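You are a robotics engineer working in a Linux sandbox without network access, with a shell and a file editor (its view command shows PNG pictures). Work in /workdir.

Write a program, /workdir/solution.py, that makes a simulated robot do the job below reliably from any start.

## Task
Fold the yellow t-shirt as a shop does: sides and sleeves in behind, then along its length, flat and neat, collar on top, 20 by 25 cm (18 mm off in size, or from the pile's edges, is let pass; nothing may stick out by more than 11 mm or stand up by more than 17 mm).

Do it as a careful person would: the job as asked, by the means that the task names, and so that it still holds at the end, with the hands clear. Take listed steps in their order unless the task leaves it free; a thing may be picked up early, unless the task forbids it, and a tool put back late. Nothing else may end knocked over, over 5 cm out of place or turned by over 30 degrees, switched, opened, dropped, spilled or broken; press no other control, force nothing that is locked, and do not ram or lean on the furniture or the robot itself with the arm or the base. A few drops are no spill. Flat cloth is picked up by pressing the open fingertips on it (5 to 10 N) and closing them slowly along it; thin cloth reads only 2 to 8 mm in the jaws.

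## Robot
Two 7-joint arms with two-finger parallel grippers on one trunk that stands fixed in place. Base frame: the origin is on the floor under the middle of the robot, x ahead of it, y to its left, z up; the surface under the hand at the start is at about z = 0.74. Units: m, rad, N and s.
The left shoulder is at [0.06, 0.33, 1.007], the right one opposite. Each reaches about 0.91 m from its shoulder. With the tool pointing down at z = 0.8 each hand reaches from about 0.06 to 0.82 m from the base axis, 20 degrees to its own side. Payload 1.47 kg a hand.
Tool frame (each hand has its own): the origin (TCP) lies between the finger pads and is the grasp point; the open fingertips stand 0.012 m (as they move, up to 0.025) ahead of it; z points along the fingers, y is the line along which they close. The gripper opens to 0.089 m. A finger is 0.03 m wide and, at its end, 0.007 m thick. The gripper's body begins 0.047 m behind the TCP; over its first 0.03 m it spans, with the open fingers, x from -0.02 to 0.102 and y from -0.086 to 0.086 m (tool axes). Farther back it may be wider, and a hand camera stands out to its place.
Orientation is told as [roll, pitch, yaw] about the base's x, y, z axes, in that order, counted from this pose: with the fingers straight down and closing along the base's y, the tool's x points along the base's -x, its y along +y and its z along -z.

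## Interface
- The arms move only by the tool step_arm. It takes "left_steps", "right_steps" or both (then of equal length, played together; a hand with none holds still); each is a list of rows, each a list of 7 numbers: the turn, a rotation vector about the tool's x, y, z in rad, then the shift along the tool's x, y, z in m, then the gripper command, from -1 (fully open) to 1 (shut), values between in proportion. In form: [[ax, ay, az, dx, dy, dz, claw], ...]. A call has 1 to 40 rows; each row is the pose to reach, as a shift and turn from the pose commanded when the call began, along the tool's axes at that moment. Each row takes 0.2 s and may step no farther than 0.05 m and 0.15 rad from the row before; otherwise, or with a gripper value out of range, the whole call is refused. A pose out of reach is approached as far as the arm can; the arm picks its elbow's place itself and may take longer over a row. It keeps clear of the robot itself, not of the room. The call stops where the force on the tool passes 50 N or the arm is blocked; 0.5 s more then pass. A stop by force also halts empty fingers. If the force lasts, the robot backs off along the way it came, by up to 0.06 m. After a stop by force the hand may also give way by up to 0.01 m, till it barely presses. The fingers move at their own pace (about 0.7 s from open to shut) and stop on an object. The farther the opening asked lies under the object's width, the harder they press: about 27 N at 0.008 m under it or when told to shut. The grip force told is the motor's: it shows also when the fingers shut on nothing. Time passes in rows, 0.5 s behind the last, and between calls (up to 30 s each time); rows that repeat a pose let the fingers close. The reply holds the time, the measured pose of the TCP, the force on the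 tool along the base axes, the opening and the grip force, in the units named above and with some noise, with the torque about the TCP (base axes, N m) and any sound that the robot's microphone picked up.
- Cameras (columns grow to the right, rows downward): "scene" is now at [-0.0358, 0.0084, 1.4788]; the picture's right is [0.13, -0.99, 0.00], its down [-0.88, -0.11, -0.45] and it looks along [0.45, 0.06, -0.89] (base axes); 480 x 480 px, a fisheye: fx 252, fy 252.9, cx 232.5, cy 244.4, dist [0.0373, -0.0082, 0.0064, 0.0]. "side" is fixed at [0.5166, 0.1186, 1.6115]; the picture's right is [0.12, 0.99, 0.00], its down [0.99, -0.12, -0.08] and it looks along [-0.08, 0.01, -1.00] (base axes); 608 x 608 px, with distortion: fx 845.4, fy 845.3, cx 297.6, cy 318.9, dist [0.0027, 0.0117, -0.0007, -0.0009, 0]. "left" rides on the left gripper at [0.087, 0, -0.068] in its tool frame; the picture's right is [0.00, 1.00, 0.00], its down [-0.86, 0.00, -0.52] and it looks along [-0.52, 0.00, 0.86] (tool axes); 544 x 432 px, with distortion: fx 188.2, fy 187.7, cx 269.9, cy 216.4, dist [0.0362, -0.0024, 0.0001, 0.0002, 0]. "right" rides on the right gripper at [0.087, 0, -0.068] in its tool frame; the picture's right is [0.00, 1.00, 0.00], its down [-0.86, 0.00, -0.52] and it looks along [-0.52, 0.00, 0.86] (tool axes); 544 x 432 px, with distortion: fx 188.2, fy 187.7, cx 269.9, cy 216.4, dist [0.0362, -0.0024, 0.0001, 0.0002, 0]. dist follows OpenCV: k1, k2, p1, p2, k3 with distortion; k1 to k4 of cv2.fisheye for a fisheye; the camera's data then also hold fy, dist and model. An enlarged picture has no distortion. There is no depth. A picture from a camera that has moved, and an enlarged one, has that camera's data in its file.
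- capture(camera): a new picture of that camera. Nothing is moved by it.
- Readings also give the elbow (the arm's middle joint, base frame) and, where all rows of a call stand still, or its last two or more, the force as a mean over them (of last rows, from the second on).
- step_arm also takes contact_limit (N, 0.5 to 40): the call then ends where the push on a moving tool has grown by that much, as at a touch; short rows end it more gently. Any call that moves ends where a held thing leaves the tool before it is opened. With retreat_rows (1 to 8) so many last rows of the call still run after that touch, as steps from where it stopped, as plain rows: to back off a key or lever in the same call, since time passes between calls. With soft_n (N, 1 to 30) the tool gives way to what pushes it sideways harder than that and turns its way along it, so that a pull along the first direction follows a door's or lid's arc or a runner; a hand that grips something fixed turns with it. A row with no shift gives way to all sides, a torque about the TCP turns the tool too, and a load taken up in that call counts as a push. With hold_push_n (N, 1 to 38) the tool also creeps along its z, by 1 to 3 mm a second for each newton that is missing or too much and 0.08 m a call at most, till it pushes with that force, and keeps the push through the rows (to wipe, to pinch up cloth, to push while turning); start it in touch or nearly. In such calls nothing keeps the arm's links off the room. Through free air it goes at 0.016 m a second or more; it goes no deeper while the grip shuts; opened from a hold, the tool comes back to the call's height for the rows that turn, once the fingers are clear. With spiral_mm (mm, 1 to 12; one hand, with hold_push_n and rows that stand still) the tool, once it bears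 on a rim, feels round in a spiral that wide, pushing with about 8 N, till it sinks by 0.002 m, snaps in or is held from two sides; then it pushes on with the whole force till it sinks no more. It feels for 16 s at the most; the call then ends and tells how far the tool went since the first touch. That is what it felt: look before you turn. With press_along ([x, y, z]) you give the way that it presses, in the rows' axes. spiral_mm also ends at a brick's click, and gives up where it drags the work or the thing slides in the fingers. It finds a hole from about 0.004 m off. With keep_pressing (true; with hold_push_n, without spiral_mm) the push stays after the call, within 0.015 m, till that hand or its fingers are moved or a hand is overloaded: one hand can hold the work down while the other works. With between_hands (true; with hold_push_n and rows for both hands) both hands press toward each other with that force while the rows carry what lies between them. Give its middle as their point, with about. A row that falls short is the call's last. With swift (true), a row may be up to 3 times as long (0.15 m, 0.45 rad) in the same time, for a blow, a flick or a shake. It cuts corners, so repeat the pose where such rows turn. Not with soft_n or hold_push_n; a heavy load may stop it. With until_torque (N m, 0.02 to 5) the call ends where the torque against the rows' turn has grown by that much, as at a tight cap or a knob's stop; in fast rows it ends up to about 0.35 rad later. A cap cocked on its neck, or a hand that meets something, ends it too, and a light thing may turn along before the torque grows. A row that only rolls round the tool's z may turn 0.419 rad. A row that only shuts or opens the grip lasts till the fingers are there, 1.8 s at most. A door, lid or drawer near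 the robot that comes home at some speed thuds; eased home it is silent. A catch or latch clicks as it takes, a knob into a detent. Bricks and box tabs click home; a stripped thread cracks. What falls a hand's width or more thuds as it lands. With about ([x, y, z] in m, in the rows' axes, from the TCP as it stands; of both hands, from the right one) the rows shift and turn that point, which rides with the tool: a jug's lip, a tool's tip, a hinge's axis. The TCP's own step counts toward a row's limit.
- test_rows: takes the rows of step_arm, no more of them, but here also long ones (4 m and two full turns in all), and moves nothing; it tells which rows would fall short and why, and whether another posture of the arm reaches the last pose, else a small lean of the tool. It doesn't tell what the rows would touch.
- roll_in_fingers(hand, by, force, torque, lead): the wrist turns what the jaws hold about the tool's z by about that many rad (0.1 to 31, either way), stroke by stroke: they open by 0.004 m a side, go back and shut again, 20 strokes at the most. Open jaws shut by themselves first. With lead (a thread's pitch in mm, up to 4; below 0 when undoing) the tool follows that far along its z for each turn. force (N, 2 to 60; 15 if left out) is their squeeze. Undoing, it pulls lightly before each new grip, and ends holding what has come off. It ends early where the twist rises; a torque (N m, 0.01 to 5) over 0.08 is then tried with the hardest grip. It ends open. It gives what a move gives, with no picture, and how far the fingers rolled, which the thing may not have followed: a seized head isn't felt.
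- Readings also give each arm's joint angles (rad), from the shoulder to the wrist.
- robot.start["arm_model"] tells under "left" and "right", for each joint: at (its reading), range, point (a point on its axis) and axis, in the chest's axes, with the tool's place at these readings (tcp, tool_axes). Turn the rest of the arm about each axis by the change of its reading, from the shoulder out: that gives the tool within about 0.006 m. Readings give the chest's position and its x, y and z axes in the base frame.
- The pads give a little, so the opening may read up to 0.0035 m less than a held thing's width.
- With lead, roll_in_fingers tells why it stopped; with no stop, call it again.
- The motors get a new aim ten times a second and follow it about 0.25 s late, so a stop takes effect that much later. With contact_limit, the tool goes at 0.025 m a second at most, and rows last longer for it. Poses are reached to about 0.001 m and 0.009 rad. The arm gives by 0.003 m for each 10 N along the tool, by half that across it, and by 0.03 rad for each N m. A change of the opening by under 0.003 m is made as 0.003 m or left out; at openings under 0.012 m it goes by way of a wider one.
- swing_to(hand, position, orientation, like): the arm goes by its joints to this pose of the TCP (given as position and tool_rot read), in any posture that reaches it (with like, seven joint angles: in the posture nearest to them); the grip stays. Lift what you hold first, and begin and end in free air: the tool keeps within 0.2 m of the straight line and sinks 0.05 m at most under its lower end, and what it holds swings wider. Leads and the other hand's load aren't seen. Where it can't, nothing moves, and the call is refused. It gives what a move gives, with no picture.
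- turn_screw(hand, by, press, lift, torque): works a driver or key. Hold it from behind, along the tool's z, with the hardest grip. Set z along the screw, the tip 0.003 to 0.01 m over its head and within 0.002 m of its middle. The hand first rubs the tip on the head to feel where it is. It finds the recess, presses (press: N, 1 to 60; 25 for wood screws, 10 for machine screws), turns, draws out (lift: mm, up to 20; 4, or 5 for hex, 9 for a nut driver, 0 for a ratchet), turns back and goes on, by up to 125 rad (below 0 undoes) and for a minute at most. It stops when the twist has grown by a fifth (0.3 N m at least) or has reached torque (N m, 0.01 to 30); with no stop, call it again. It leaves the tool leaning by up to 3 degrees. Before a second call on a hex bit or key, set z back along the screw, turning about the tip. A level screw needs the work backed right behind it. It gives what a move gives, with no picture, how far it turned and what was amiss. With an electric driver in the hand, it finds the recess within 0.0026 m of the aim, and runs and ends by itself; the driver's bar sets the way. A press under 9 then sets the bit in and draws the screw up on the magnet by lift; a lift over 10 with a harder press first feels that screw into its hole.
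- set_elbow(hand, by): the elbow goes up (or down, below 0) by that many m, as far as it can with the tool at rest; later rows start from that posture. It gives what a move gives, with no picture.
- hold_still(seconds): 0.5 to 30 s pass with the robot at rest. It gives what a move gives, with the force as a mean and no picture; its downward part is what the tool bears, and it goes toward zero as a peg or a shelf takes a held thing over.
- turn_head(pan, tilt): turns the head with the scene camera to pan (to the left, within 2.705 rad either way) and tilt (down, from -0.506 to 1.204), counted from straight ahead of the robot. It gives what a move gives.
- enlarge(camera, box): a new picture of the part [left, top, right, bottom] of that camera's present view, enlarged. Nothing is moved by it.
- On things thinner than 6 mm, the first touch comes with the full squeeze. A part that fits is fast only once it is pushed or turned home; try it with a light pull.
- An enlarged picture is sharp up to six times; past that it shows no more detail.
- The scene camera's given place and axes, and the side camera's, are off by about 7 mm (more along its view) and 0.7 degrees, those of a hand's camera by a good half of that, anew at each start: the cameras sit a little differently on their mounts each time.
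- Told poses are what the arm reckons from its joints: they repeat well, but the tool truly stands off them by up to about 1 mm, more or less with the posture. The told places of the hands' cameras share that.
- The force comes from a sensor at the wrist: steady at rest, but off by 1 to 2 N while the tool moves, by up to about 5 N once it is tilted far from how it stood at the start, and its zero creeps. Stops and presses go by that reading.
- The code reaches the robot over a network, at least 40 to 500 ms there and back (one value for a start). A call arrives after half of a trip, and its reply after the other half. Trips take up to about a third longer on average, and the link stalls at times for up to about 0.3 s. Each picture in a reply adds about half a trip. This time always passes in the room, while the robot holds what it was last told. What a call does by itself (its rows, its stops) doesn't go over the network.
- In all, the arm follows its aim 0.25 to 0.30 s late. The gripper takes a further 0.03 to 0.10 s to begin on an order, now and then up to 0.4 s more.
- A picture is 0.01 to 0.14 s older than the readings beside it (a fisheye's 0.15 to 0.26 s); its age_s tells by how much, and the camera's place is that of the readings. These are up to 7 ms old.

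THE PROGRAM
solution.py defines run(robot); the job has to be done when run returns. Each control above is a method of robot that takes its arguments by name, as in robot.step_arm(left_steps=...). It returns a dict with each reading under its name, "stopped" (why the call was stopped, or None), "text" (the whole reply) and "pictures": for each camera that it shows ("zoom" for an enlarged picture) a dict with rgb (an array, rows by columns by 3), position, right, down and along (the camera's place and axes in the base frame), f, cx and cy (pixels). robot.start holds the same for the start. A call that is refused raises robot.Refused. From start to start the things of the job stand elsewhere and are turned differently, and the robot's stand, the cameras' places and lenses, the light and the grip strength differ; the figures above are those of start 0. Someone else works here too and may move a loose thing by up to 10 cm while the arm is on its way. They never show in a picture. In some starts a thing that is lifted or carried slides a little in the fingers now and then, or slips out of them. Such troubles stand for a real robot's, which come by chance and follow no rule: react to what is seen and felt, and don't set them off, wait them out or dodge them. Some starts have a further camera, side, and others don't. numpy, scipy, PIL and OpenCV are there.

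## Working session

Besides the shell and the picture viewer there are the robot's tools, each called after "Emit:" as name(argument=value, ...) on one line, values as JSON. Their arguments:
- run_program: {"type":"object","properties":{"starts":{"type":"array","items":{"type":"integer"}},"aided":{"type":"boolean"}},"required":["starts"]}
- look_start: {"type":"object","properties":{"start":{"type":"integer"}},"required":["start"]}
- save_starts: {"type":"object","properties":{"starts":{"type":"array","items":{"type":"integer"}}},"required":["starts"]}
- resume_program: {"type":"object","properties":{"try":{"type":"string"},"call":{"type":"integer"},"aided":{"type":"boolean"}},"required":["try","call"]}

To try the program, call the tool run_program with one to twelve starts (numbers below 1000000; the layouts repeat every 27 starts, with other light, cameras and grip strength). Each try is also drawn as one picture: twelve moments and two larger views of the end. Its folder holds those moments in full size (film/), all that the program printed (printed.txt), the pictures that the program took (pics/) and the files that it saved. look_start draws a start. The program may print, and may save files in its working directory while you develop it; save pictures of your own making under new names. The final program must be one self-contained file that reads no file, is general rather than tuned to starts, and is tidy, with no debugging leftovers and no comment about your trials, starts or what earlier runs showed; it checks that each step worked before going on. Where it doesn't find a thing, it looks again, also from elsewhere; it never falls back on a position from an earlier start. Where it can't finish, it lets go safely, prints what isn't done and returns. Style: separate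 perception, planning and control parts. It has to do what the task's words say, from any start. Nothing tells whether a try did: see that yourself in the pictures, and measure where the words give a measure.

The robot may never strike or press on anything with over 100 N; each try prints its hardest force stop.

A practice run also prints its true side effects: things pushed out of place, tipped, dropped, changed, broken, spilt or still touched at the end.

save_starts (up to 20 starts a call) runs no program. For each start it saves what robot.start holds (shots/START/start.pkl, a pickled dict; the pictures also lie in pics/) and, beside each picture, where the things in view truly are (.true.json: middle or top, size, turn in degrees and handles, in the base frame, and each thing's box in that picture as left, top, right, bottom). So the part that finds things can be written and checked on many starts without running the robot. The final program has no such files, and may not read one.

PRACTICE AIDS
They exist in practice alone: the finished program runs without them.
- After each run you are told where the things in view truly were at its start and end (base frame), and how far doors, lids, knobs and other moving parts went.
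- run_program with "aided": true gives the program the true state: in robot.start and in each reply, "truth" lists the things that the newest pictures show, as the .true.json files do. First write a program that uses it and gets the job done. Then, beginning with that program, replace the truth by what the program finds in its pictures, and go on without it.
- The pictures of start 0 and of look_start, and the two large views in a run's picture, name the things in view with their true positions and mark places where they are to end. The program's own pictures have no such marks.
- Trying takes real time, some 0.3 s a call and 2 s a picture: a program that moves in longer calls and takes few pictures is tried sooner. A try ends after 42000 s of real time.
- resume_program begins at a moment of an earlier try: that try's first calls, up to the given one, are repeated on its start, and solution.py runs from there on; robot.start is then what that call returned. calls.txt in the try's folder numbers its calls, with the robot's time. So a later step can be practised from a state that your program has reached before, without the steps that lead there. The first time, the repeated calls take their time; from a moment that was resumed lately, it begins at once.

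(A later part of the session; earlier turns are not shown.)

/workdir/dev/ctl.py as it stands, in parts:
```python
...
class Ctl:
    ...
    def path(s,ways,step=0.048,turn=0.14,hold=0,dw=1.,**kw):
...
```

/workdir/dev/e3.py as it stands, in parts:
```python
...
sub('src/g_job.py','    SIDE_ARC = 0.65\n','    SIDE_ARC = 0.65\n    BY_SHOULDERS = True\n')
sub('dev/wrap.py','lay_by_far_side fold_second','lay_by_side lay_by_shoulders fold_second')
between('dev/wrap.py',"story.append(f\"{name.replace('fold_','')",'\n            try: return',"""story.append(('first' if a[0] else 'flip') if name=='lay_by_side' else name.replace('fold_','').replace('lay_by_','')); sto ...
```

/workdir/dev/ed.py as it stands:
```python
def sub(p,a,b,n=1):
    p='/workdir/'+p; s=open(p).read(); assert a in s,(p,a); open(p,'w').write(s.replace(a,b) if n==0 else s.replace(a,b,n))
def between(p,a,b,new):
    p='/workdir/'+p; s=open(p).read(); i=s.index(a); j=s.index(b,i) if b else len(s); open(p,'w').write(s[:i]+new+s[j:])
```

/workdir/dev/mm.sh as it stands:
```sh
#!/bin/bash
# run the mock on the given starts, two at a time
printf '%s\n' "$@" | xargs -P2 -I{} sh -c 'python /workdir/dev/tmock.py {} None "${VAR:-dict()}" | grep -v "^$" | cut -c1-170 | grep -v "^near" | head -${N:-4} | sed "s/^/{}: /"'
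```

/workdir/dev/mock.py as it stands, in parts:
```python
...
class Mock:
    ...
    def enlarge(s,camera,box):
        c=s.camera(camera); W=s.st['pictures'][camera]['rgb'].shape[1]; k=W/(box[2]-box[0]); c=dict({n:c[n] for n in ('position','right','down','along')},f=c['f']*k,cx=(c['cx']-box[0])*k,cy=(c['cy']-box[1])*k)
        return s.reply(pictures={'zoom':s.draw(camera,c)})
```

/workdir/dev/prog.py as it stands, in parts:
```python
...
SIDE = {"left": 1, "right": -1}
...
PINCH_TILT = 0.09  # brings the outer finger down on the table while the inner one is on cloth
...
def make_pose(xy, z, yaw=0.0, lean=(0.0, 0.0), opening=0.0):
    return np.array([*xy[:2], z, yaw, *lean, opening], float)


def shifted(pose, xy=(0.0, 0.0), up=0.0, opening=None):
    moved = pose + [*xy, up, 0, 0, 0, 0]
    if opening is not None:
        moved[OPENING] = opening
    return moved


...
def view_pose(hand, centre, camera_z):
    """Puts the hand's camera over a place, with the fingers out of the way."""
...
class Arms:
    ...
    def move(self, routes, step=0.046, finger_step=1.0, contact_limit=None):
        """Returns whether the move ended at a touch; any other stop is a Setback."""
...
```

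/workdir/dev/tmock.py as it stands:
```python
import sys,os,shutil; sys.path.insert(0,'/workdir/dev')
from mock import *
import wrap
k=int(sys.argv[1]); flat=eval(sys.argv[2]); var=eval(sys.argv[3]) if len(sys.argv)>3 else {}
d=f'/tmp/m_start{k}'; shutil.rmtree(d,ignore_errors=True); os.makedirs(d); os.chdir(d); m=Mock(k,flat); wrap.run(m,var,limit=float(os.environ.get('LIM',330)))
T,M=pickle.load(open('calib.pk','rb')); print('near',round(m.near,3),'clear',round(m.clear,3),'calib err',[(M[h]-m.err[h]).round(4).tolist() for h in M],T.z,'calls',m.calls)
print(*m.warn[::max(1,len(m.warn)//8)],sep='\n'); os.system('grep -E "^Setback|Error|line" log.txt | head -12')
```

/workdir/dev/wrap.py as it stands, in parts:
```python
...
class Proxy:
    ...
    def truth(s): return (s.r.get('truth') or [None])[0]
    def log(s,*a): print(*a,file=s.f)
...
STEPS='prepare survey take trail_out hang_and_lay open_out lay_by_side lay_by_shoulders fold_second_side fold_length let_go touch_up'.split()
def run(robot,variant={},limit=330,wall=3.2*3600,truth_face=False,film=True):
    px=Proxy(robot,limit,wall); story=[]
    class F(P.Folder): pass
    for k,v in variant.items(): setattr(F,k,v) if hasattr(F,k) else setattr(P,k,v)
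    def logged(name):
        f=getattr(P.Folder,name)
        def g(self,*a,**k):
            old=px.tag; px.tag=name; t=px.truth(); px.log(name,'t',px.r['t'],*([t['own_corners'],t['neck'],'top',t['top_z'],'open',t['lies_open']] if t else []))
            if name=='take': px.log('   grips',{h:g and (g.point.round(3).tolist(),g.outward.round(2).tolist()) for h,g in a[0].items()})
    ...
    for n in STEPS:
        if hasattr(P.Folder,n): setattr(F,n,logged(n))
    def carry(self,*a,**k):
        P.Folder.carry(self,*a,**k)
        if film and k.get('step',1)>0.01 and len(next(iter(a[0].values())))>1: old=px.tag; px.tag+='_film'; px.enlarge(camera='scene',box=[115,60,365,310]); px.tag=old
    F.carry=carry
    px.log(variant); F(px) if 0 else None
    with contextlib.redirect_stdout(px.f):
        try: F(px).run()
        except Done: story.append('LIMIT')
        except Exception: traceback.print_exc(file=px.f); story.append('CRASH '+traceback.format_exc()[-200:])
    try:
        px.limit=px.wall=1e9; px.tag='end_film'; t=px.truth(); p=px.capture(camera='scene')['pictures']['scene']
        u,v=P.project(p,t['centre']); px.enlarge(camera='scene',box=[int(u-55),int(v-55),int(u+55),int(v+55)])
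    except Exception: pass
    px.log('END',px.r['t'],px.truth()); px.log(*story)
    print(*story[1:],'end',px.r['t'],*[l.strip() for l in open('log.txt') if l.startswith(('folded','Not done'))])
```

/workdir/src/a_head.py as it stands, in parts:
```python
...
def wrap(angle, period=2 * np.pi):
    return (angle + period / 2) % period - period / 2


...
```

Emit:
run_program(starts=[12,3,15], aided=true)

```text
start 12: the program ran to its end; ended at 50 s after 17 calls; force stops 0; side effects: none; picture: runs/007_start12/film.png
truly, at the start (base frame, m): yellow t-shirt middle [0.655, 0.139, 0.766], its own corners (two of the hem, then the upper outer ends) [[0.613, 0.095, 0.746], [0.619, 0.149, 0.742], [0.677, 0.112, 0.741], [0.594, 0.272, 0.747]], the middle of its top edge [0.676, 0.19, 0.742], 20% lying open
truly, at the end (base frame, m): yellow t-shirt middle [0.655, 0.139, 0.766], its own corners (two of the hem, then the upper outer ends) [[0.613, 0.095, 0.746], [0.619, 0.149, 0.742], [0.677, 0.112, 0.741], [0.594, 0.272, 0.747]], the middle of its top edge [0.676, 0.19, 0.742], 20% lying open
(0.4, 1, 0.0) | side[1] q6 [1.2, 1.3] t11 | arc[1, 1, 1, 1] q6 [0.5, 0.4] t19 | hover[2] q6 [1.0, 1.4] t30 | pinch[2] q6 [0.8, 1.3] t32 | arc[1, 2, 1, 2] q6 [1.2, 0.5] t40 | wall 156 at 04:05:58

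start 3: the program ran to its end; ended at 50 s after 17 calls; force stops 0; side effects: none; picture: runs/007_start3/film.png
truly, at the start (base frame, m): yellow t-shirt middle [0.654, 0.162, 0.766], its own corners (two of the hem, then the upper outer ends) [[0.612, 0.121, 0.746], [0.619, 0.174, 0.742], [0.676, 0.135, 0.741], [0.6, 0.298, 0.747]], the middle of its top edge [0.678, 0.213, 0.742], 20% lying open
truly, at the end (base frame, m): yellow t-shirt middle [0.654, 0.162, 0.766], its own corners (two of the hem, then the upper outer ends) [[0.612, 0.121, 0.746], [0.619, 0.174, 0.742], [0.676, 0.135, 0.741], [0.6, 0.298, 0.747]], the middle of its top edge [0.678, 0.213, 0.742], 20% lying open
(0.44, 1, 0.0) | side[2] q6 [1.1, 1.3] t10 | arc[1, 1, 2, 1] q6 [0.5, 0.4] t19 | hover[2] q6 [1.1, 1.2] t30 | pinch[1] q6 [0.9, 1.1] t31 | arc[2, 2, 2, 2] q6 [1.1, 0.5] t41 | wall 154 at 04:05:50

start 15: the program ran to its end; ended at 46 s after 17 calls; force stops 0; side effects: none; picture: runs/007_start15/film.png
truly, at the start (base frame, m): yellow t-shirt middle [0.575, -0.024, 0.766], its own corners (two of the hem, then the upper outer ends) [[0.517, -0.039, 0.746], [0.549, 0.004, 0.742], [0.58, -0.058, 0.741], [0.593, 0.121, 0.747]], the middle of its top edge [0.62, 0.009, 0.742], 20% lying open
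truly, at the end (base frame, m): yellow t-shirt middle [0.575, -0.024, 0.766], its own corners (two of the hem, then the upper outer ends) [[0.517, -0.039, 0.746], [0.549, 0.004, 0.742], [0.58, -0.058, 0.741], [0.593, 0.121, 0.747]], the middle of its top edge [0.62, 0.009, 0.742], 20% lying open
(0.48, 1, 0.1) | side[4] q6 [1.0, 1.1] t10 | arc[3, 2, 2, 3] q6 [0.5, 0.4] t17 | hover[2] q6 [1.1, 1.2] t26 | pinch[3] q6 [0.9, 1.2] t27 | arc[4, 4, 2, 1] q6 [0.8, 0.6] t36 | wall 144 at 04:05:42
```

Emit:
run_program(starts=[2,13,17], aided=true)

```text
start 2: the program ran to its end; ended at 45 s after 17 calls; force stops 0; side effects: none; picture: runs/008_start2/film.png
truly, at the start (base frame, m): yellow t-shirt middle [0.584, -0.057, 0.766], its own corners (two of the hem, then the upper outer ends) [[0.525, -0.065, 0.746], [0.562, -0.027, 0.742], [0.585, -0.092, 0.741], [0.619, 0.085, 0.747]], the middle of its top edge [0.632, -0.03, 0.742], 20% lying open
truly, at the end (base frame, m): yellow t-shirt middle [0.584, -0.057, 0.766], its own corners (two of the hem, then the upper outer ends) [[0.525, -0.065, 0.746], [0.562, -0.027, 0.742], [0.585, -0.092, 0.741], [0.619, 0.085, 0.747]], the middle of its top edge [0.632, -0.03, 0.742], 20% lying open
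(0.4, -1, 0.1) | side[3] q6 [1.2, 1.2] t9 | arc[3, 3, 3, 3] q6 [0.5, 0.6] t18 | hover[4] q6 [1.3, 1.1] t27 | pinch[3] q6 [1.2, 0.9] t28 | arc[4, 3, 2, 2] q6 [0.5, 1.3] t35 | wall 141 at 04:09:38

start 13: the program ran to its end; ended at 48 s after 17 calls; force stops 0; side effects: none; picture: runs/008_start13/film.png
truly, at the start (base frame, m): yellow t-shirt middle [0.577, 0.06, 0.766], its own corners (two of the hem, then the upper outer ends) [[0.518, 0.049, 0.746], [0.554, 0.09, 0.742], [0.58, 0.025, 0.741], [0.606, 0.203, 0.747]], the middle of its top edge [0.624, 0.089, 0.742], 20% lying open
truly, at the end (base frame, m): yellow t-shirt middle [0.577, 0.06, 0.766], its own corners (two of the hem, then the upper outer ends) [[0.518, 0.049, 0.746], [0.554, 0.09, 0.742], [0.58, 0.025, 0.741], [0.606, 0.203, 0.747]], the middle of its top edge [0.624, 0.089, 0.742], 20% lying open
(0.44, -1, -0.1) | side[2] q6 [1.2, 1.1] t10 | arc[2, 2, 1, 2] q6 [0.4, 0.4] t18 | hover[3] q6 [1.3, 1.0] t28 | pinch[3] q6 [1.2, 0.8] t29 | arc[3, 3, 3, 3] q6 [0.6, 1.0] t38 | wall 123 at 04:09:17

start 17: the program ran to its end; ended at 47 s after 17 calls; force stops 0; side effects: none; picture: runs/008_start17/film.png
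truly, at the start (base frame, m): yellow t-shirt middle [0.566, -0.004, 0.766], its own corners (two of the hem, then the upper outer ends) [[0.507, -0.011, 0.746], [0.545, 0.027, 0.742], [0.566, -0.039, 0.741], [0.606, 0.137, 0.747]], the middle of its top edge [0.615, 0.022, 0.742], 21% lying open
truly, at the end (base frame, m): yellow t-shirt middle [0.566, -0.004, 0.766], its own corners (two of the hem, then the upper outer ends) [[0.507, -0.011, 0.746], [0.545, 0.027, 0.742], [0.566, -0.039, 0.741], [0.606, 0.137, 0.747]], the middle of its top edge [0.615, 0.022, 0.742], 21% lying open
(0.42, 1, -0.12) | side[1] q6 [1.1, 1.2] t10 | arc[2, 2, 2, 2] q6 [0.6, 0.5] t19 | hover[2] q6 [1.1, 1.2] t28 | pinch[2] q6 [0.9, 1.1] t30 | arc[3, 2, 3, 3] q6 [1.2, 0.5] t39 | wall 123 at 04:09:21
```

```bash
cd /workdir; cat > /tmp/e4.py <<'EOF'
import sys; sys.path.insert(0,'/workdir/dev')
from ed import *
sub('dev/wrap.py',"        try: F(px).run()\n","        job=F(px)\n        try: job.run()\n")
sub('dev/wrap.py',"    px.log('END'","""    if 'LIMIT' not in story and px.truth():
        try: inspect(px,job,variant.get('PRESS'))
        except Exception: traceback.print_exc(file=px.f)
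    px.log('END'""")
sub('dev/wrap.py',"def run(robot,variant","""def stereo(px,job,c,tag):
    h='left' if c[1]>0 else 'right'; px.tag=tag+'_film'
    for dy in (0.05,-0.05):
        job.arms.move({h:[P.view_pose(h,c+[0,dy*P.SIDE[h]],job.table.z+0.33)]}); px.enlarge(camera=h,box=[130,30,410,270])
    return h
def inspect(px,job,press):
    c=np.array(px.truth()['centre'][:2]); A=job.arms; z=job.table.z; h=stereo(px,job,c,'stereo'); s=P.SIDE[h]; px.log('top before',px.truth()['top_z'])
    low=P.make_pose(c+[0,0.21*s],z+0.11,np.pi/2*s,(0,-0.55*s),P.FULL_OPENING)
    A.move({h:[P.shifted(low,up=0.1),low]}); px.tag='low_film'; px.enlarge(camera=h,box=[130,60,410,280])
    if press and job.along is not None:
        for off in (0.045,-0.045):
            p=P.make_pose(c-0.095*job.along+[off,0],z+0.075,np.pi/2*s,opening=0.05); A.move({h:[P.shifted(p,up=0.03),p]})
            A.move({h:[P.shifted(p,up=-0.07)]},step=0.005,contact_limit=10.); A.move({h:[p]})
        stereo(px,job,c,'pressed'); px.log('top after',px.truth()['top_z'])
def run(robot,variant""")
EOF
python /tmp/e4.py; cat > solution.py <<'EOF'
import sys,os
sys.path.insert(0,'/workdir/dev')
import wrap
def run(robot):
    k=int(os.getcwd().split('start')[-1])
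    wrap.run(robot,dict(PINCH_TILT=(0.08,0.14)[k%2],FOLD_X=(0.40,0.44)[k//2%2],LENGTH_ARC=(0.11,0.15,0.19)[k%3],SIDE_ARC=(0.55,0.8)[k//4%2],PRESS=True),limit=235)
EOF
cd dev; N=3 VAR="dict(PRESS=True)" ./mm.sh 2 1; tail -n 12 /tmp/m_start2/log.txt | cut -c1-150; cd ..
```

```text
2: open_out@42 shoulders@91 first@122 second_side@142 length@168 end 227.0 folded to 0.185 by 0.268 m, stick-out 0.025
2: 153 left err 0.000 jump 0.16 q [-1.1  0.3  1.2  2.7 -0.2  0.1 -2.3] at [0.46 0.21 0.77]
2: 155 left err 0.000 jump 0.06 q [-1.3  0.3  1.3  2.7 -0.2  0.1 -2.3] at [0.45 0.22 0.77]
1: open_out@41 open_out@91 shoulders@140 first@170 second_side@190 length@217 end 281.8 folded to 0.191 by 0.237 m, stick-out 0.016
1: 201 left err 0.000 jump 0.18 q [-0.4  0.   0.7  2.6  0.7  0.4 -2.8] at [0.47 0.21 0.8 ]
1: 203 left err 0.005 jump 0.03 q [-0.5  0.1  0.7  2.6  0.8  0.2 -3.1] at [0.45 0.22 0.77]
  [119] step_arm t207.6 w15 |r [0.487, -0.219, 0.857] F[0.0, 0.0, 0.0] o0.0890 q[-0.1, 0.1, 0.2, 2.3, 0.7, 0.8, 1.1] 
  [121] step_arm t210.4 w15 |r [0.541, 0.092, 0.835] F[0.0, 0.0, 0.0] o0.0500 q[0.6, 0.7, 0.2, 1.4, -0.2, 1.0, 2.4] 
  [122] step_arm t214.0 w16 |r [0.541, 0.092, 0.765] F[0.0, 0.0, 1.5] o0.0500 q[0.6, 0.8, 0.2, 1.4, -0.2, 0.9, 2.4] 
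  [123] step_arm t215.2 w16 |r [0.541, 0.092, 0.835] F[0.0, 0.0, 0.0] o0.0500 q[0.6, 0.7, 0.2, 1.4, -0.2, 1.0, 2.4] 
  [124] step_arm t216.8 w16 |r [0.451, 0.092, 0.835] F[0.0, 0.0, 0.0] o0.0500 q[0.6, 0.5, 0.2, 1.8, -0.1, 0.9, 2.5] 
  [125] step_arm t220.4 w16 |r [0.451, 0.092, 0.765] F[0.0, 0.0, 1.5] o0.0500 q[0.6, 0.6, 0.2, 1.8, -0.2, 0.7, 2.5] 
  [126] step_arm t221.6 w16 |r [0.451, 0.092, 0.835] F[0.0, 0.0, 0.0] o0.0500 q[0.6, 0.5, 0.2, 1.8, -0.2, 0.9, 2.5] 
  [127] step_arm t224.8 w16 |r [0.427, -0.053, 0.974] F[0.0, 0.0, 0.0] o0.0890 q[0.4, -0.2, 0.3, 2.3, -0.2, 0.8, 0.9] 
  [129] step_arm t226.6 w16 |r [0.427, 0.047, 0.974] F[0.0, 0.0, 0.0] o0.0890 q[0.5, 0.0, 0.4, 2.0, -0.4, 0.9, 1.1] 
top after 0.767
END 227.0 {'own_corners': [[0.447, -0.097, 0.742], [0.523, -0.084, 0.742], [0.511, 0.144, 0.742], [0.42, 0.049, 0.743]], 'neck': [0.523, -0.118, 0.749
prepare@0 open_out@42 shoulders@91 first@122 second_side@142 length@168
```

Emit:
run_program(starts=[24,25,26,27,28,29,30,31,32,33,34,39], aided=true)

```text
start 24: the program ran to its end; ended at 267 s after 136 calls; force stops 0; side effects: none; picture: runs/009_start24/film.png
truly, at the start (base frame, m): yellow t-shirt middle [0.548, 0.163, 0.766], its own corners (two of the hem, then the upper outer ends) [[0.49, 0.149, 0.746], [0.524, 0.191, 0.742], [0.553, 0.129, 0.741], [0.57, 0.308, 0.747]], the middle of its top edge [0.594, 0.195, 0.742], 20% lying open
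truly, at the end (base frame, m): yellow t-shirt middle [0.459, -0.016, 0.752], its own corners (two of the hem, then the upper outer ends) [[0.513, -0.126, 0.754], [0.43, -0.106, 0.746], [0.481, -0.066, 0.751], [0.441, -0.003, 0.745]], the middle of its top edge [0.455, -0.14, 0.743], 28% lying open
open_out@46 shoulders@100 first@146 second_side@169 length@200 end 266.4 folded to 0.213 by 0.241 m, stick-out 0.005

start 25: the program ran to its end; ended at 236 s after 134 calls; force stops 0; side effects: none; picture: runs/009_start25/film.png
truly, at the start (base frame, m): yellow t-shirt middle [0.531, -0.013, 0.766], its own corners (two of the hem, then the upper outer ends) [[0.472, -0.019, 0.746], [0.511, 0.018, 0.742], [0.531, -0.048, 0.741], [0.573, 0.127, 0.747]], the middle of its top edge [0.581, 0.012, 0.742], 20% lying open
truly, at the end (base frame, m): yellow t-shirt middle [0.434, 0.079, 0.752], its own corners (two of the hem, then the upper outer ends) [[0.595, 0.101, 0.744], [0.408, 0.219, 0.756], [0.465, 0.255, 0.741], [0.355, -0.193, 0.757]], the middle of its top edge [0.492, 0.006, 0.742], 42% lying open
open_out@40 shoulders@90 let_go@114 shoulders@125 first@160 open_out@182 LIMIT end 235.4

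start 26: the program ran to its end; ended at 237 s after 135 calls; force stops 0; side effects: none; picture: runs/009_start26/film.png
truly, at the start (base frame, m): yellow t-shirt middle [0.521, 0.274, 0.766], its own corners (two of the hem, then the upper outer ends) [[0.461, 0.275, 0.746], [0.504, 0.307, 0.742], [0.517, 0.239, 0.741], [0.579, 0.408, 0.747]], the middle of its top edge [0.573, 0.293, 0.742], 20% lying open
truly, at the end (base frame, m): yellow t-shirt middle [0.441, -0.052, 0.747], its own corners (two of the hem, then the upper outer ends) [[0.608, -0.018, 0.742], [0.442, -0.275, 0.741], [0.573, -0.213, 0.755], [0.363, 0.243, 0.751]], the middle of its top edge [0.534, 0.037, 0.742], 53% lying open
open_out@37 open_out@85 open_out@132 open_out@179 open_out@233 LIMIT end 236.9

start 27: the program ran to its end; ended at 237 s after 125 calls; force stops 0; side effects: none; picture: runs/009_start27/film.png
truly, at the start (base frame, m): yellow t-shirt middle [0.606, 0.206, 0.766], its own corners (two of the hem, then the upper outer ends) [[0.546, 0.207, 0.746], [0.589, 0.239, 0.742], [0.602, 0.171, 0.741], [0.664, 0.34, 0.747]], the middle of its top edge [0.658, 0.225, 0.742], 20% lying open
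truly, at the end (base frame, m): yellow t-shirt middle [0.534, 0.018, 0.747], its own corners (two of the hem, then the upper outer ends) [[0.442, -0.203, 0.749], [0.571, -0.208, 0.742], [0.766, 0.102, 0.743], [0.544, 0.14, 0.752]], the middle of its top edge [0.524, 0.234, 0.742], 70% lying open
open_out@44 shoulders@98 first@143 let_go@186 flip@211 LIMIT end 236.0

start 28: the program ran to its end; ended at 238 s after 130 calls; force stops 0; side effects: none; picture: runs/009_start28/film.png
truly, at the start (base frame, m): yellow t-shirt middle [0.552, 0.119, 0.766], its own corners (two of the hem, then the upper outer ends) [[0.5, 0.088, 0.746], [0.52, 0.138, 0.742], [0.566, 0.087, 0.741], [0.53, 0.263, 0.747]], the middle of its top edge [0.586, 0.162, 0.742], 20% lying open
truly, at the end (base frame, m): yellow t-shirt middle [0.507, -0.121, 0.745], its own corners (two of the hem, then the upper outer ends) [[0.416, 0.114, 0.747], [0.599, 0.135, 0.742], [0.738, -0.216, 0.742], [0.526, -0.257, 0.753]], the middle of its top edge [0.5, -0.328, 0.742], 73% lying open
open_out@39 open_out@91 shoulders@144 flip@177 first@206 second_side@228 LIMIT end 237.3

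start 29: the program ran to its end; ended at 237 s after 131 calls; force stops 0; side effects: school tee is still touched; picture: runs/009_start29/film.png
truly, at the start (base frame, m): yellow t-shirt middle [0.584, -0.057, 0.766], its own corners (two of the hem, then the upper outer ends) [[0.525, -0.065, 0.746], [0.562, -0.027, 0.742], [0.585, -0.092, 0.741], [0.619, 0.085, 0.747]], the middle of its top edge [0.632, -0.03, 0.742], 20% lying open
truly, at the end (base frame, m): yellow t-shirt middle [0.896, 0.004, 1.048], its own corners (two of the hem, then the upper outer ends) [[0.927, 0.067, 0.99], [0.904, 0.286, 1.162], [0.902, 0.123, 0.822], [0.878, -0.283, 1.164]], the middle of its top edge [0.907, -0.144, 0.921], 19% lying open
open_out@39 shoulders@90 let_go@131 open_out@145 open_out@198 LIMIT end 236.6

start 30: the program ran to its end; ended at 236 s after 135 calls; force stops 0; side effects: school tee is still touched; picture: runs/009_start30/film.png
truly, at the start (base frame, m): yellow t-shirt middle [0.654, 0.162, 0.766], its own corners (two of the hem, then the upper outer ends) [[0.612, 0.121, 0.746], [0.619, 0.174, 0.742], [0.676, 0.135, 0.741], [0.6, 0.298, 0.747]], the middle of its top edge [0.678, 0.213, 0.742], 20% lying open
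truly, at the end (base frame, m): yellow t-shirt middle [0.89, -0.053, 1.104], its own corners (two of the hem, then the upper outer ends) [[0.913, -0.045, 0.897], [0.906, -0.287, 1.126], [0.86, -0.259, 1.072], [0.879, 0.248, 1.15]], the middle of its top edge [0.873, 0.014, 1.028], 16% lying open
open_out@42 open_out@91 shoulders@139 flip@179 open_out@200 LIMIT end 235.4

start 31: the program ran to its end; ended at 236 s after 117 calls; force stops 0; side effects: school tee is still touched; picture: runs/009_start31/film.png
truly, at the start (base frame, m): yellow t-shirt middle [0.483, 0.094, 0.766], its own corners (two of the hem, then the upper outer ends) [[0.425, 0.079, 0.746], [0.457, 0.122, 0.742], [0.488, 0.06, 0.741], [0.501, 0.239, 0.747]], the middle of its top edge [0.528, 0.127, 0.742], 21% lying open
truly, at the end (base frame, m): yellow t-shirt middle [0.433, -0.066, 0.752], its own corners (two of the hem, then the upper outer ends) [[0.374, 0.235, 0.745], [0.465, -0.026, 0.741], [0.614, -0.154, 0.747], [0.478, -0.112, 0.741]], the middle of its top edge [0.396, -0.261, 0.756], 41% lying open
open_out@51 shoulders@108 let_go@154 open_out@169 open_out@228 LIMIT end 235.1

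start 32: the program ran to its end; ended at 236 s after 144 calls; force stops 0; side effects: none; picture: runs/009_start32/film.png
truly, at the start (base frame, m): yellow t-shirt middle [0.55, -0.12, 0.766], its own corners (two of the hem, then the upper outer ends) [[0.498, -0.149, 0.746], [0.52, -0.1, 0.742], [0.564, -0.153, 0.741], [0.535, 0.025, 0.747]], the middle of its top edge [0.587, -0.078, 0.742], 21% lying open
truly, at the end (base frame, m): yellow t-shirt middle [0.519, -0.132, 0.746], its own corners (two of the hem, then the upper outer ends) [[0.61, 0.109, 0.742], [0.438, 0.105, 0.751], [0.502, -0.27, 0.745], [0.732, -0.198, 0.746]], the middle of its top edge [0.49, -0.337, 0.742], 74% lying open
open_out@41 open_out@91 shoulders@140 flip@169 first@198 first@223 LIMIT end 236.0

start 33: the program ran to its end; ended at 236 s after 137 calls; force stops 0; side effects: none; picture: runs/009_start33/film.png
truly, at the start (base frame, m): yellow t-shirt middle [0.49, 0.057, 0.766], its own corners (two of the hem, then the upper outer ends) [[0.435, 0.033, 0.746], [0.461, 0.081, 0.742], [0.5, 0.024, 0.741], [0.486, 0.203, 0.747]], the middle of its top edge [0.529, 0.096, 0.742], 20% lying open
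truly, at the end (base frame, m): yellow t-shirt middle [0.504, -0.049, 0.748], its own corners (two of the hem, then the upper outer ends) [[0.616, 0.173, 0.742], [0.459, 0.188, 0.745], [0.496, -0.163, 0.756], [0.713, -0.145, 0.748]], the middle of its top edge [0.443, -0.202, 0.742], 68% lying open
open_out@39 shoulders@90 let_go@113 open_out@125 shoulders@178 flip@217 LIMIT end 235.4

start 34: the program ran to its end; ended at 236 s after 140 calls; force stops 0; side effects: none; picture: runs/009_start34/film.png
truly, at the start (base frame, m): yellow t-shirt middle [0.578, 0.218, 0.766], its own corners (two of the hem, then the upper outer ends) [[0.526, 0.188, 0.746], [0.546, 0.238, 0.742], [0.592, 0.186, 0.741], [0.557, 0.362, 0.747]], the middle of its top edge [0.612, 0.261, 0.742], 20% lying open
truly, at the end (base frame, m): yellow t-shirt middle [0.462, 0.009, 0.751], its own corners (two of the hem, then the upper outer ends) [[0.421, -0.298, 0.744], [0.552, -0.114, 0.742], [0.468, 0.159, 0.754], [0.659, -0.02, 0.75]], the middle of its top edge [0.482, 0.203, 0.742], 48% lying open
open_out@38 shoulders@83 first@122 open_out@143 open_out@192 LIMIT end 236.2

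start 39: the program ran to its end; ended at 236 s after 128 calls; force stops 0; side effects: school tee is still touched; picture: runs/009_start39/film.png
truly, at the start (base frame, m): yellow t-shirt middle [0.655, 0.139, 0.766], its own corners (two of the hem, then the upper outer ends) [[0.613, 0.095, 0.746], [0.619, 0.149, 0.742], [0.677, 0.112, 0.741], [0.594, 0.272, 0.747]], the middle of its top edge [0.676, 0.19, 0.742], 20% lying open
truly, at the end (base frame, m): yellow t-shirt middle [0.61, 0.098, 0.753], its own corners (two of the hem, then the upper outer ends) [[0.601, -0.19, 0.742], [0.569, 0.042, 0.742], [0.693, 0.316, 0.764], [0.538, 0.167, 0.748]], the middle of its top edge [0.57, 0.207, 0.75], 37% lying open
open_out@43 open_out@94 shoulders@146 let_go@189 open_out@205 LIMIT end 235.1
```

```bash
cd /workdir/dev; cat seq.py; grep -H "^Setback\|^top " ../runs/009*/log.txt | cut -c9-; python seq.py 200 9 009 24,25,26,27,28,29
```

```text
from view import *
sz=int(sys.argv[1]); n=int(sys.argv[2]); T=[]
for k in sys.argv[4].split(','):
    row=[tile(f,sz,0.36) for f in zooms(f'/workdir/runs/{sys.argv[3]}_start{k}')[1:]]; T+=row+[row[0]*0]*(-len(row)%n)
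grid(T,n)
009_start24/log.txt:top before 0.781
009_start24/log.txt:top after 0.781
009_start25/log.txt:Setback: the shirt did not spread out
009_start27/log.txt:Setback: the right hand holds no cloth
009_start29/log.txt:Setback: the right hand holds no cloth
009_start31/log.txt:Setback: the right hand holds no cloth
009_start33/log.txt:Setback: the shirt did not spread out
009_start39/log.txt:Setback: the left hand holds no cloth
```

View /workdir/dev/t.png

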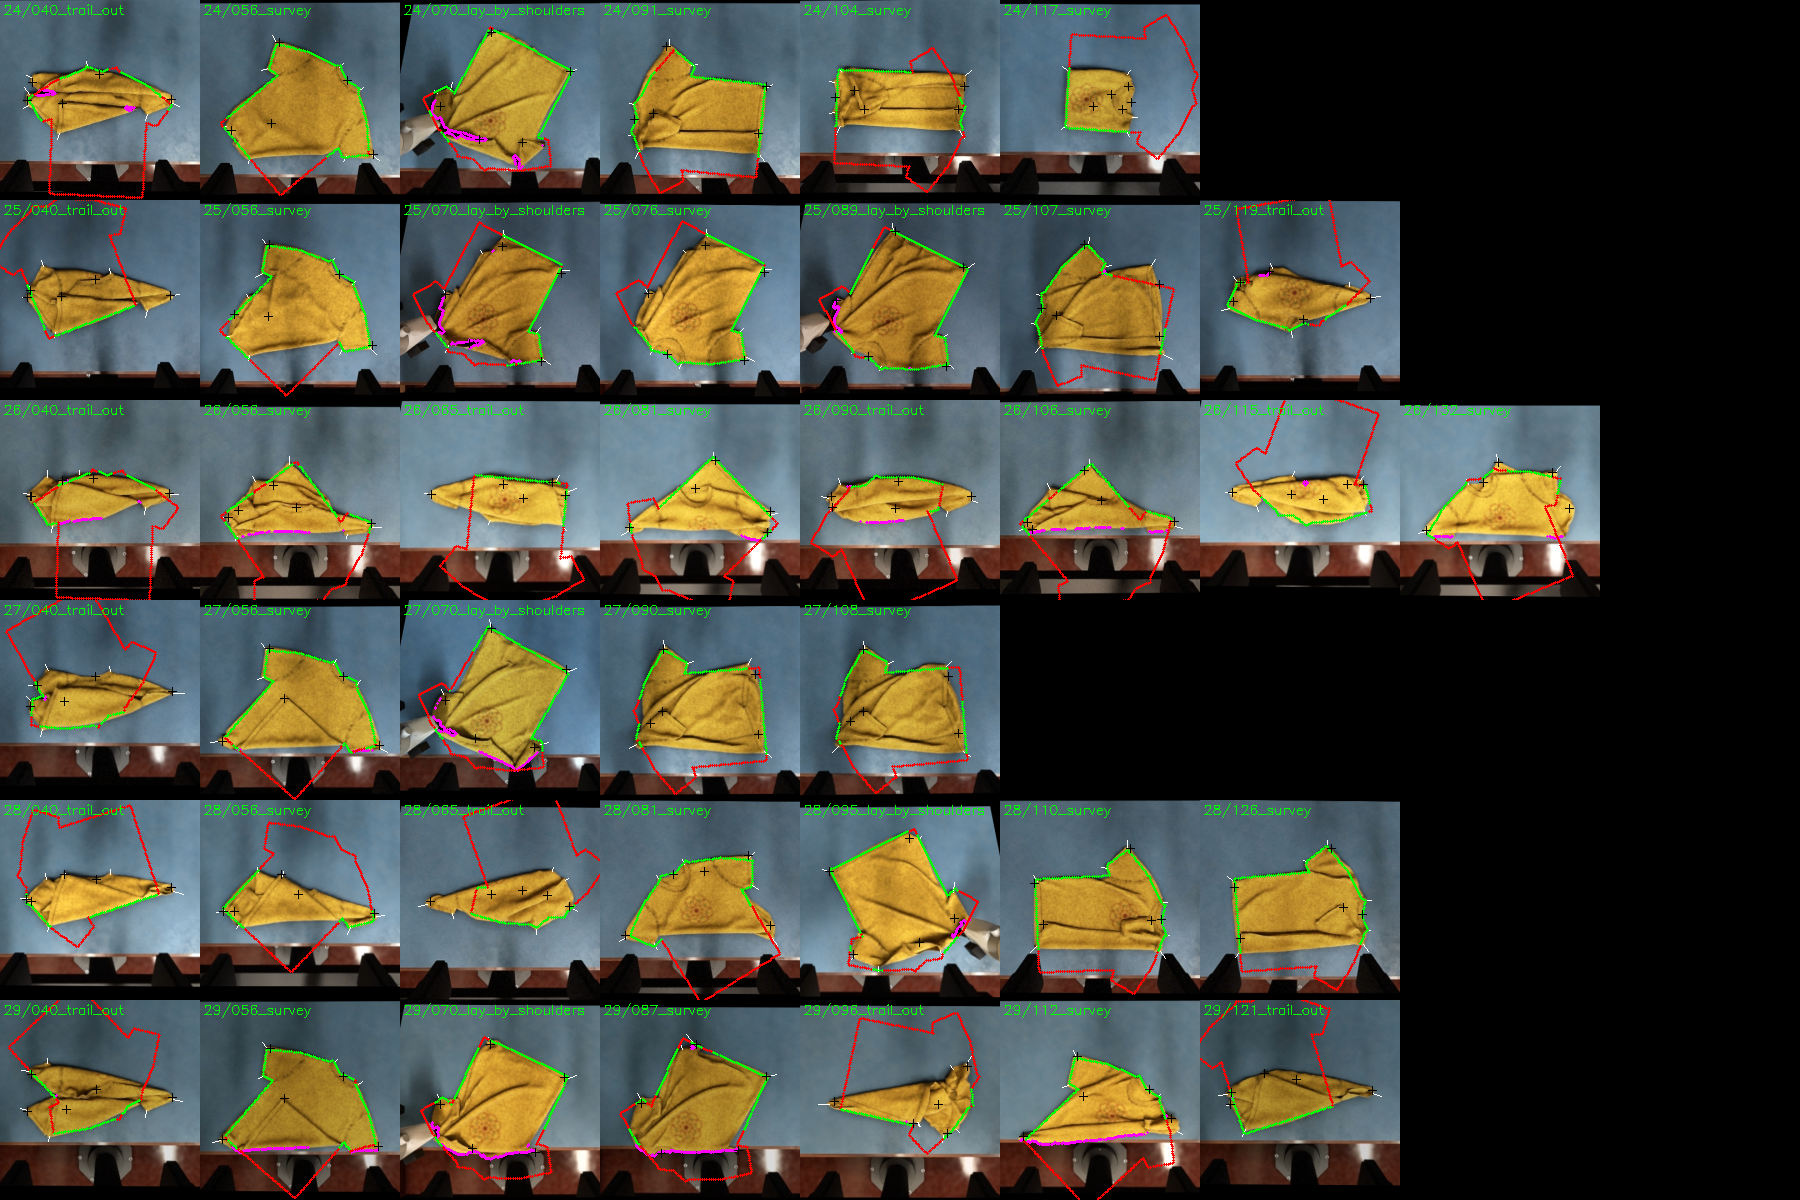

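```bash
cd /workdir/dev; python seq.py 200 8 009 30,31,32,33,34,39; cat widths.py; python widths.py 009 | cut -c1-330
```

```text
import re,sys,glob
for f in sorted(glob.glob(f'/workdir/runs/{sys.argv[1]}_start*/log.txt'),key=lambda f:int(f.split('start')[1].split('/')[0])):
    L=[l for l in open(f) if 'TEXT' not in l]; out=[]; ctx=''
    for i,l in enumerate(L):
        if re.match(r'(open_out|lay_by_sh|fold_|survey|trail)',l): ctx=l.split()[0].replace('lay_by_','').replace('fold_','')[:5]
        if l.startswith('take'):
            S=[x for x in L[i+1:i+9] if 'step_arm' in x][:4]
            if len(S)<3: continue
            g=lambda s:{m[0]:(float(m[1]),float(m[2])) for m in re.findall(r'\|(\w) \[.*?\] F\[.*?, .*?, (.*?)\] o(\S+)',s)}
            p,c,a=g(S[1]),g(S[2]),g(S[3]) if len(S)>3 else {}
            out.append(ctx+S[2].split(']')[0].strip(' [')+':'+','.join(f"{h}{p.get(h,(0,))[0]:.0f}N {c[h][1]*1e3:.1f}/{a.get(h,(0,0))[1]*1e3:.1f}" for h in c))
    print(f.split('start')[1][:2],' | '.join(out))
24 open_35:l9N 3.6/3.6 | trail45:l13N 5.2/4.8,r8N 3.2/3.2 | shoul61:l5N 2.8/2.8,r6N 2.4/2.4 | shoul74:r5N 2.8/40.4 | secon96:l5N 3.6/3.6,r5N 2.8/2.8 | lengt109:l8N 4.8/4.0,r9N 2.4/2.4
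25 open_35:l9N 3.1/2.8 | trail45:l15N 2.8/1.5,r12N 2.5/2.5 | shoul61:l8N 3.1/2.8,r9N 4.0/2.5 | shoul81:l13N 4.0/3.7,r12N 5.3/2.5 | shoul93:r7N 2.8/40.0 | open_111:l6N 0.0/39.7 | trail124:l12N 2.5/2.5,r9N 3.1/3.1
26 open_35:l7N 3.6/3.6 | trail45:l9N 3.9/2.9,r8N 3.1/2.9 | open_60:r15N 4.4/2.3 | trail70:l8N 3.1/3.1,r11N 6.5/4.4 | open_85:l18N 3.6/3.6 | trail95:l14N 6.0/4.7,r11N 2.3/2.3 | open_110:r11N 2.3/2.3 | trail121:l6N 3.6/2.3,r10N 3.9/3.6
27 open_35:l6N 3.2/3.2 | trail45:l15N 3.6/3.6,r12N 3.6/3.6 | shoul61:l5N 4.4/4.0,r8N 3.6/2.3 | shoul74:r9N 2.3/39.7 | surve95:l6N 4.8/0.0,r7N 2.7/39.3 | surve113:l5N 4.0/3.6,r7N 4.0/4.0
28 open_35:l8N 2.7/2.7 | trail45:l11N 4.8/4.0,r9N 4.0/3.6 | open_60:r13N 3.6/3.2 | trail70:l8N 2.7/2.7,r6N 3.2/3.2 | shoul86:l6N 2.4/2.0,r4N 2.7/2.7 | shoul99:l4N 3.2/3.2 | surve115:l7N 3.6/3.2,r7N 3.2/2.7
29 open_35:l9N 2.9/2.9 | trail45:l16N 2.9/2.4,r10N 2.9/2.4 | shoul61:l6N 4.0/2.9,r7N 3.6/2.4 | shoul74:r6N 1.9/40.0 | open_91:r7N 2.4/2.4 | trail101:l9N 2.4/2.4,r5N 3.6/3.6 | open_116:l6N 2.9/2.9 | trail126:l14N 3.6/3.2,r10N 3.2/3.2
30 open_35:l5N 3.6/3.6 | trail45:l5N 4.4/3.6,r8N 4.7/3.2 | open_60:r14N 4.7/3.2 | trail70:l8N 4.7/3.2,r9N 4.4/4.4 | shoul86:l4N 2.5/2.5,r3N 4.4/4.0 | shoul99:l5N 2.9/40.5 | open_119:r5N 2.1/2.1 | trail130:l5N 4.7/4.4,r10N 6.5/4.7
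31 open_35:l9N 2.4/2.4 | trail45:l17N 3.7/2.7,r11N 3.1/3.1 | shoul61:l7N 4.1/3.7,r9N 3.1/2.7 | shoul74:r6N 1.7/39.4 | open_91:r8N 2.4/1.7 | trail101:l7N 4.4/4.1,r13N 2.4/2.4
32 open_35:l4N 2.7/2.7 | trail46:l8N 5.3/2.7,r8N 4.0/4.0 | open_61:r9N 4.8/3.2 | trail71:l7N 3.2/3.2,r5N 4.8/4.4 | shoul87:l4N 4.8/3.2,r3N 2.7/2.7 | shoul100:l5N 3.2/2.7 | surve116:l8N 2.3/39.7,r8N 3.6/0.0 | surve135:l9N 4.4/3.6,r7N 3.2/3.2
33 open_35:l12N 3.3/3.0 | trail45:l16N 3.0/2.2,r9N 3.7/3.7 | shoul61:l7N 3.7/3.3,r8N 2.2/2.2 | open_80:r23N 3.7/3.7 | trail91:l8N 3.0/3.0,r9N 4.1/3.0 | shoul107:l8N 3.7/1.9,r8N 3.0/3.0 | shoul120:l8N 1.5/39.6
34 open_35:l9N 3.3/3.3 | trail45:l8N 3.3/3.0,r8N 2.2/2.2 | shoul61:l4N 3.3/3.3,r6N 4.1/2.2 | shoul74:r6N 2.2/39.6 | open_95:l10N 4.8/4.4 | trail105:l10N 3.7/3.3,r7N 2.2/1.9 | open_120:r19N 4.4/4.1 | trail130:l10N 4.1/3.7,r9N 3.0/3.0
39 open_35:l9N 2.6/2.6 | trail45:l11N 3.8/3.5,r8N 3.5/3.2 | open_60:r12N 2.9/2.9 | trail70:l10N 3.2/2.9,r5N 2.9/2.9 | shoul86:l7N 3.2/2.9,r6N 4.8/2.9 | shoul99:l6N 1.6/40.0 | open_116:l9N 2.9/2.9 | trail126:l8N 3.2/0.0,r7N 1.6/0.0
```

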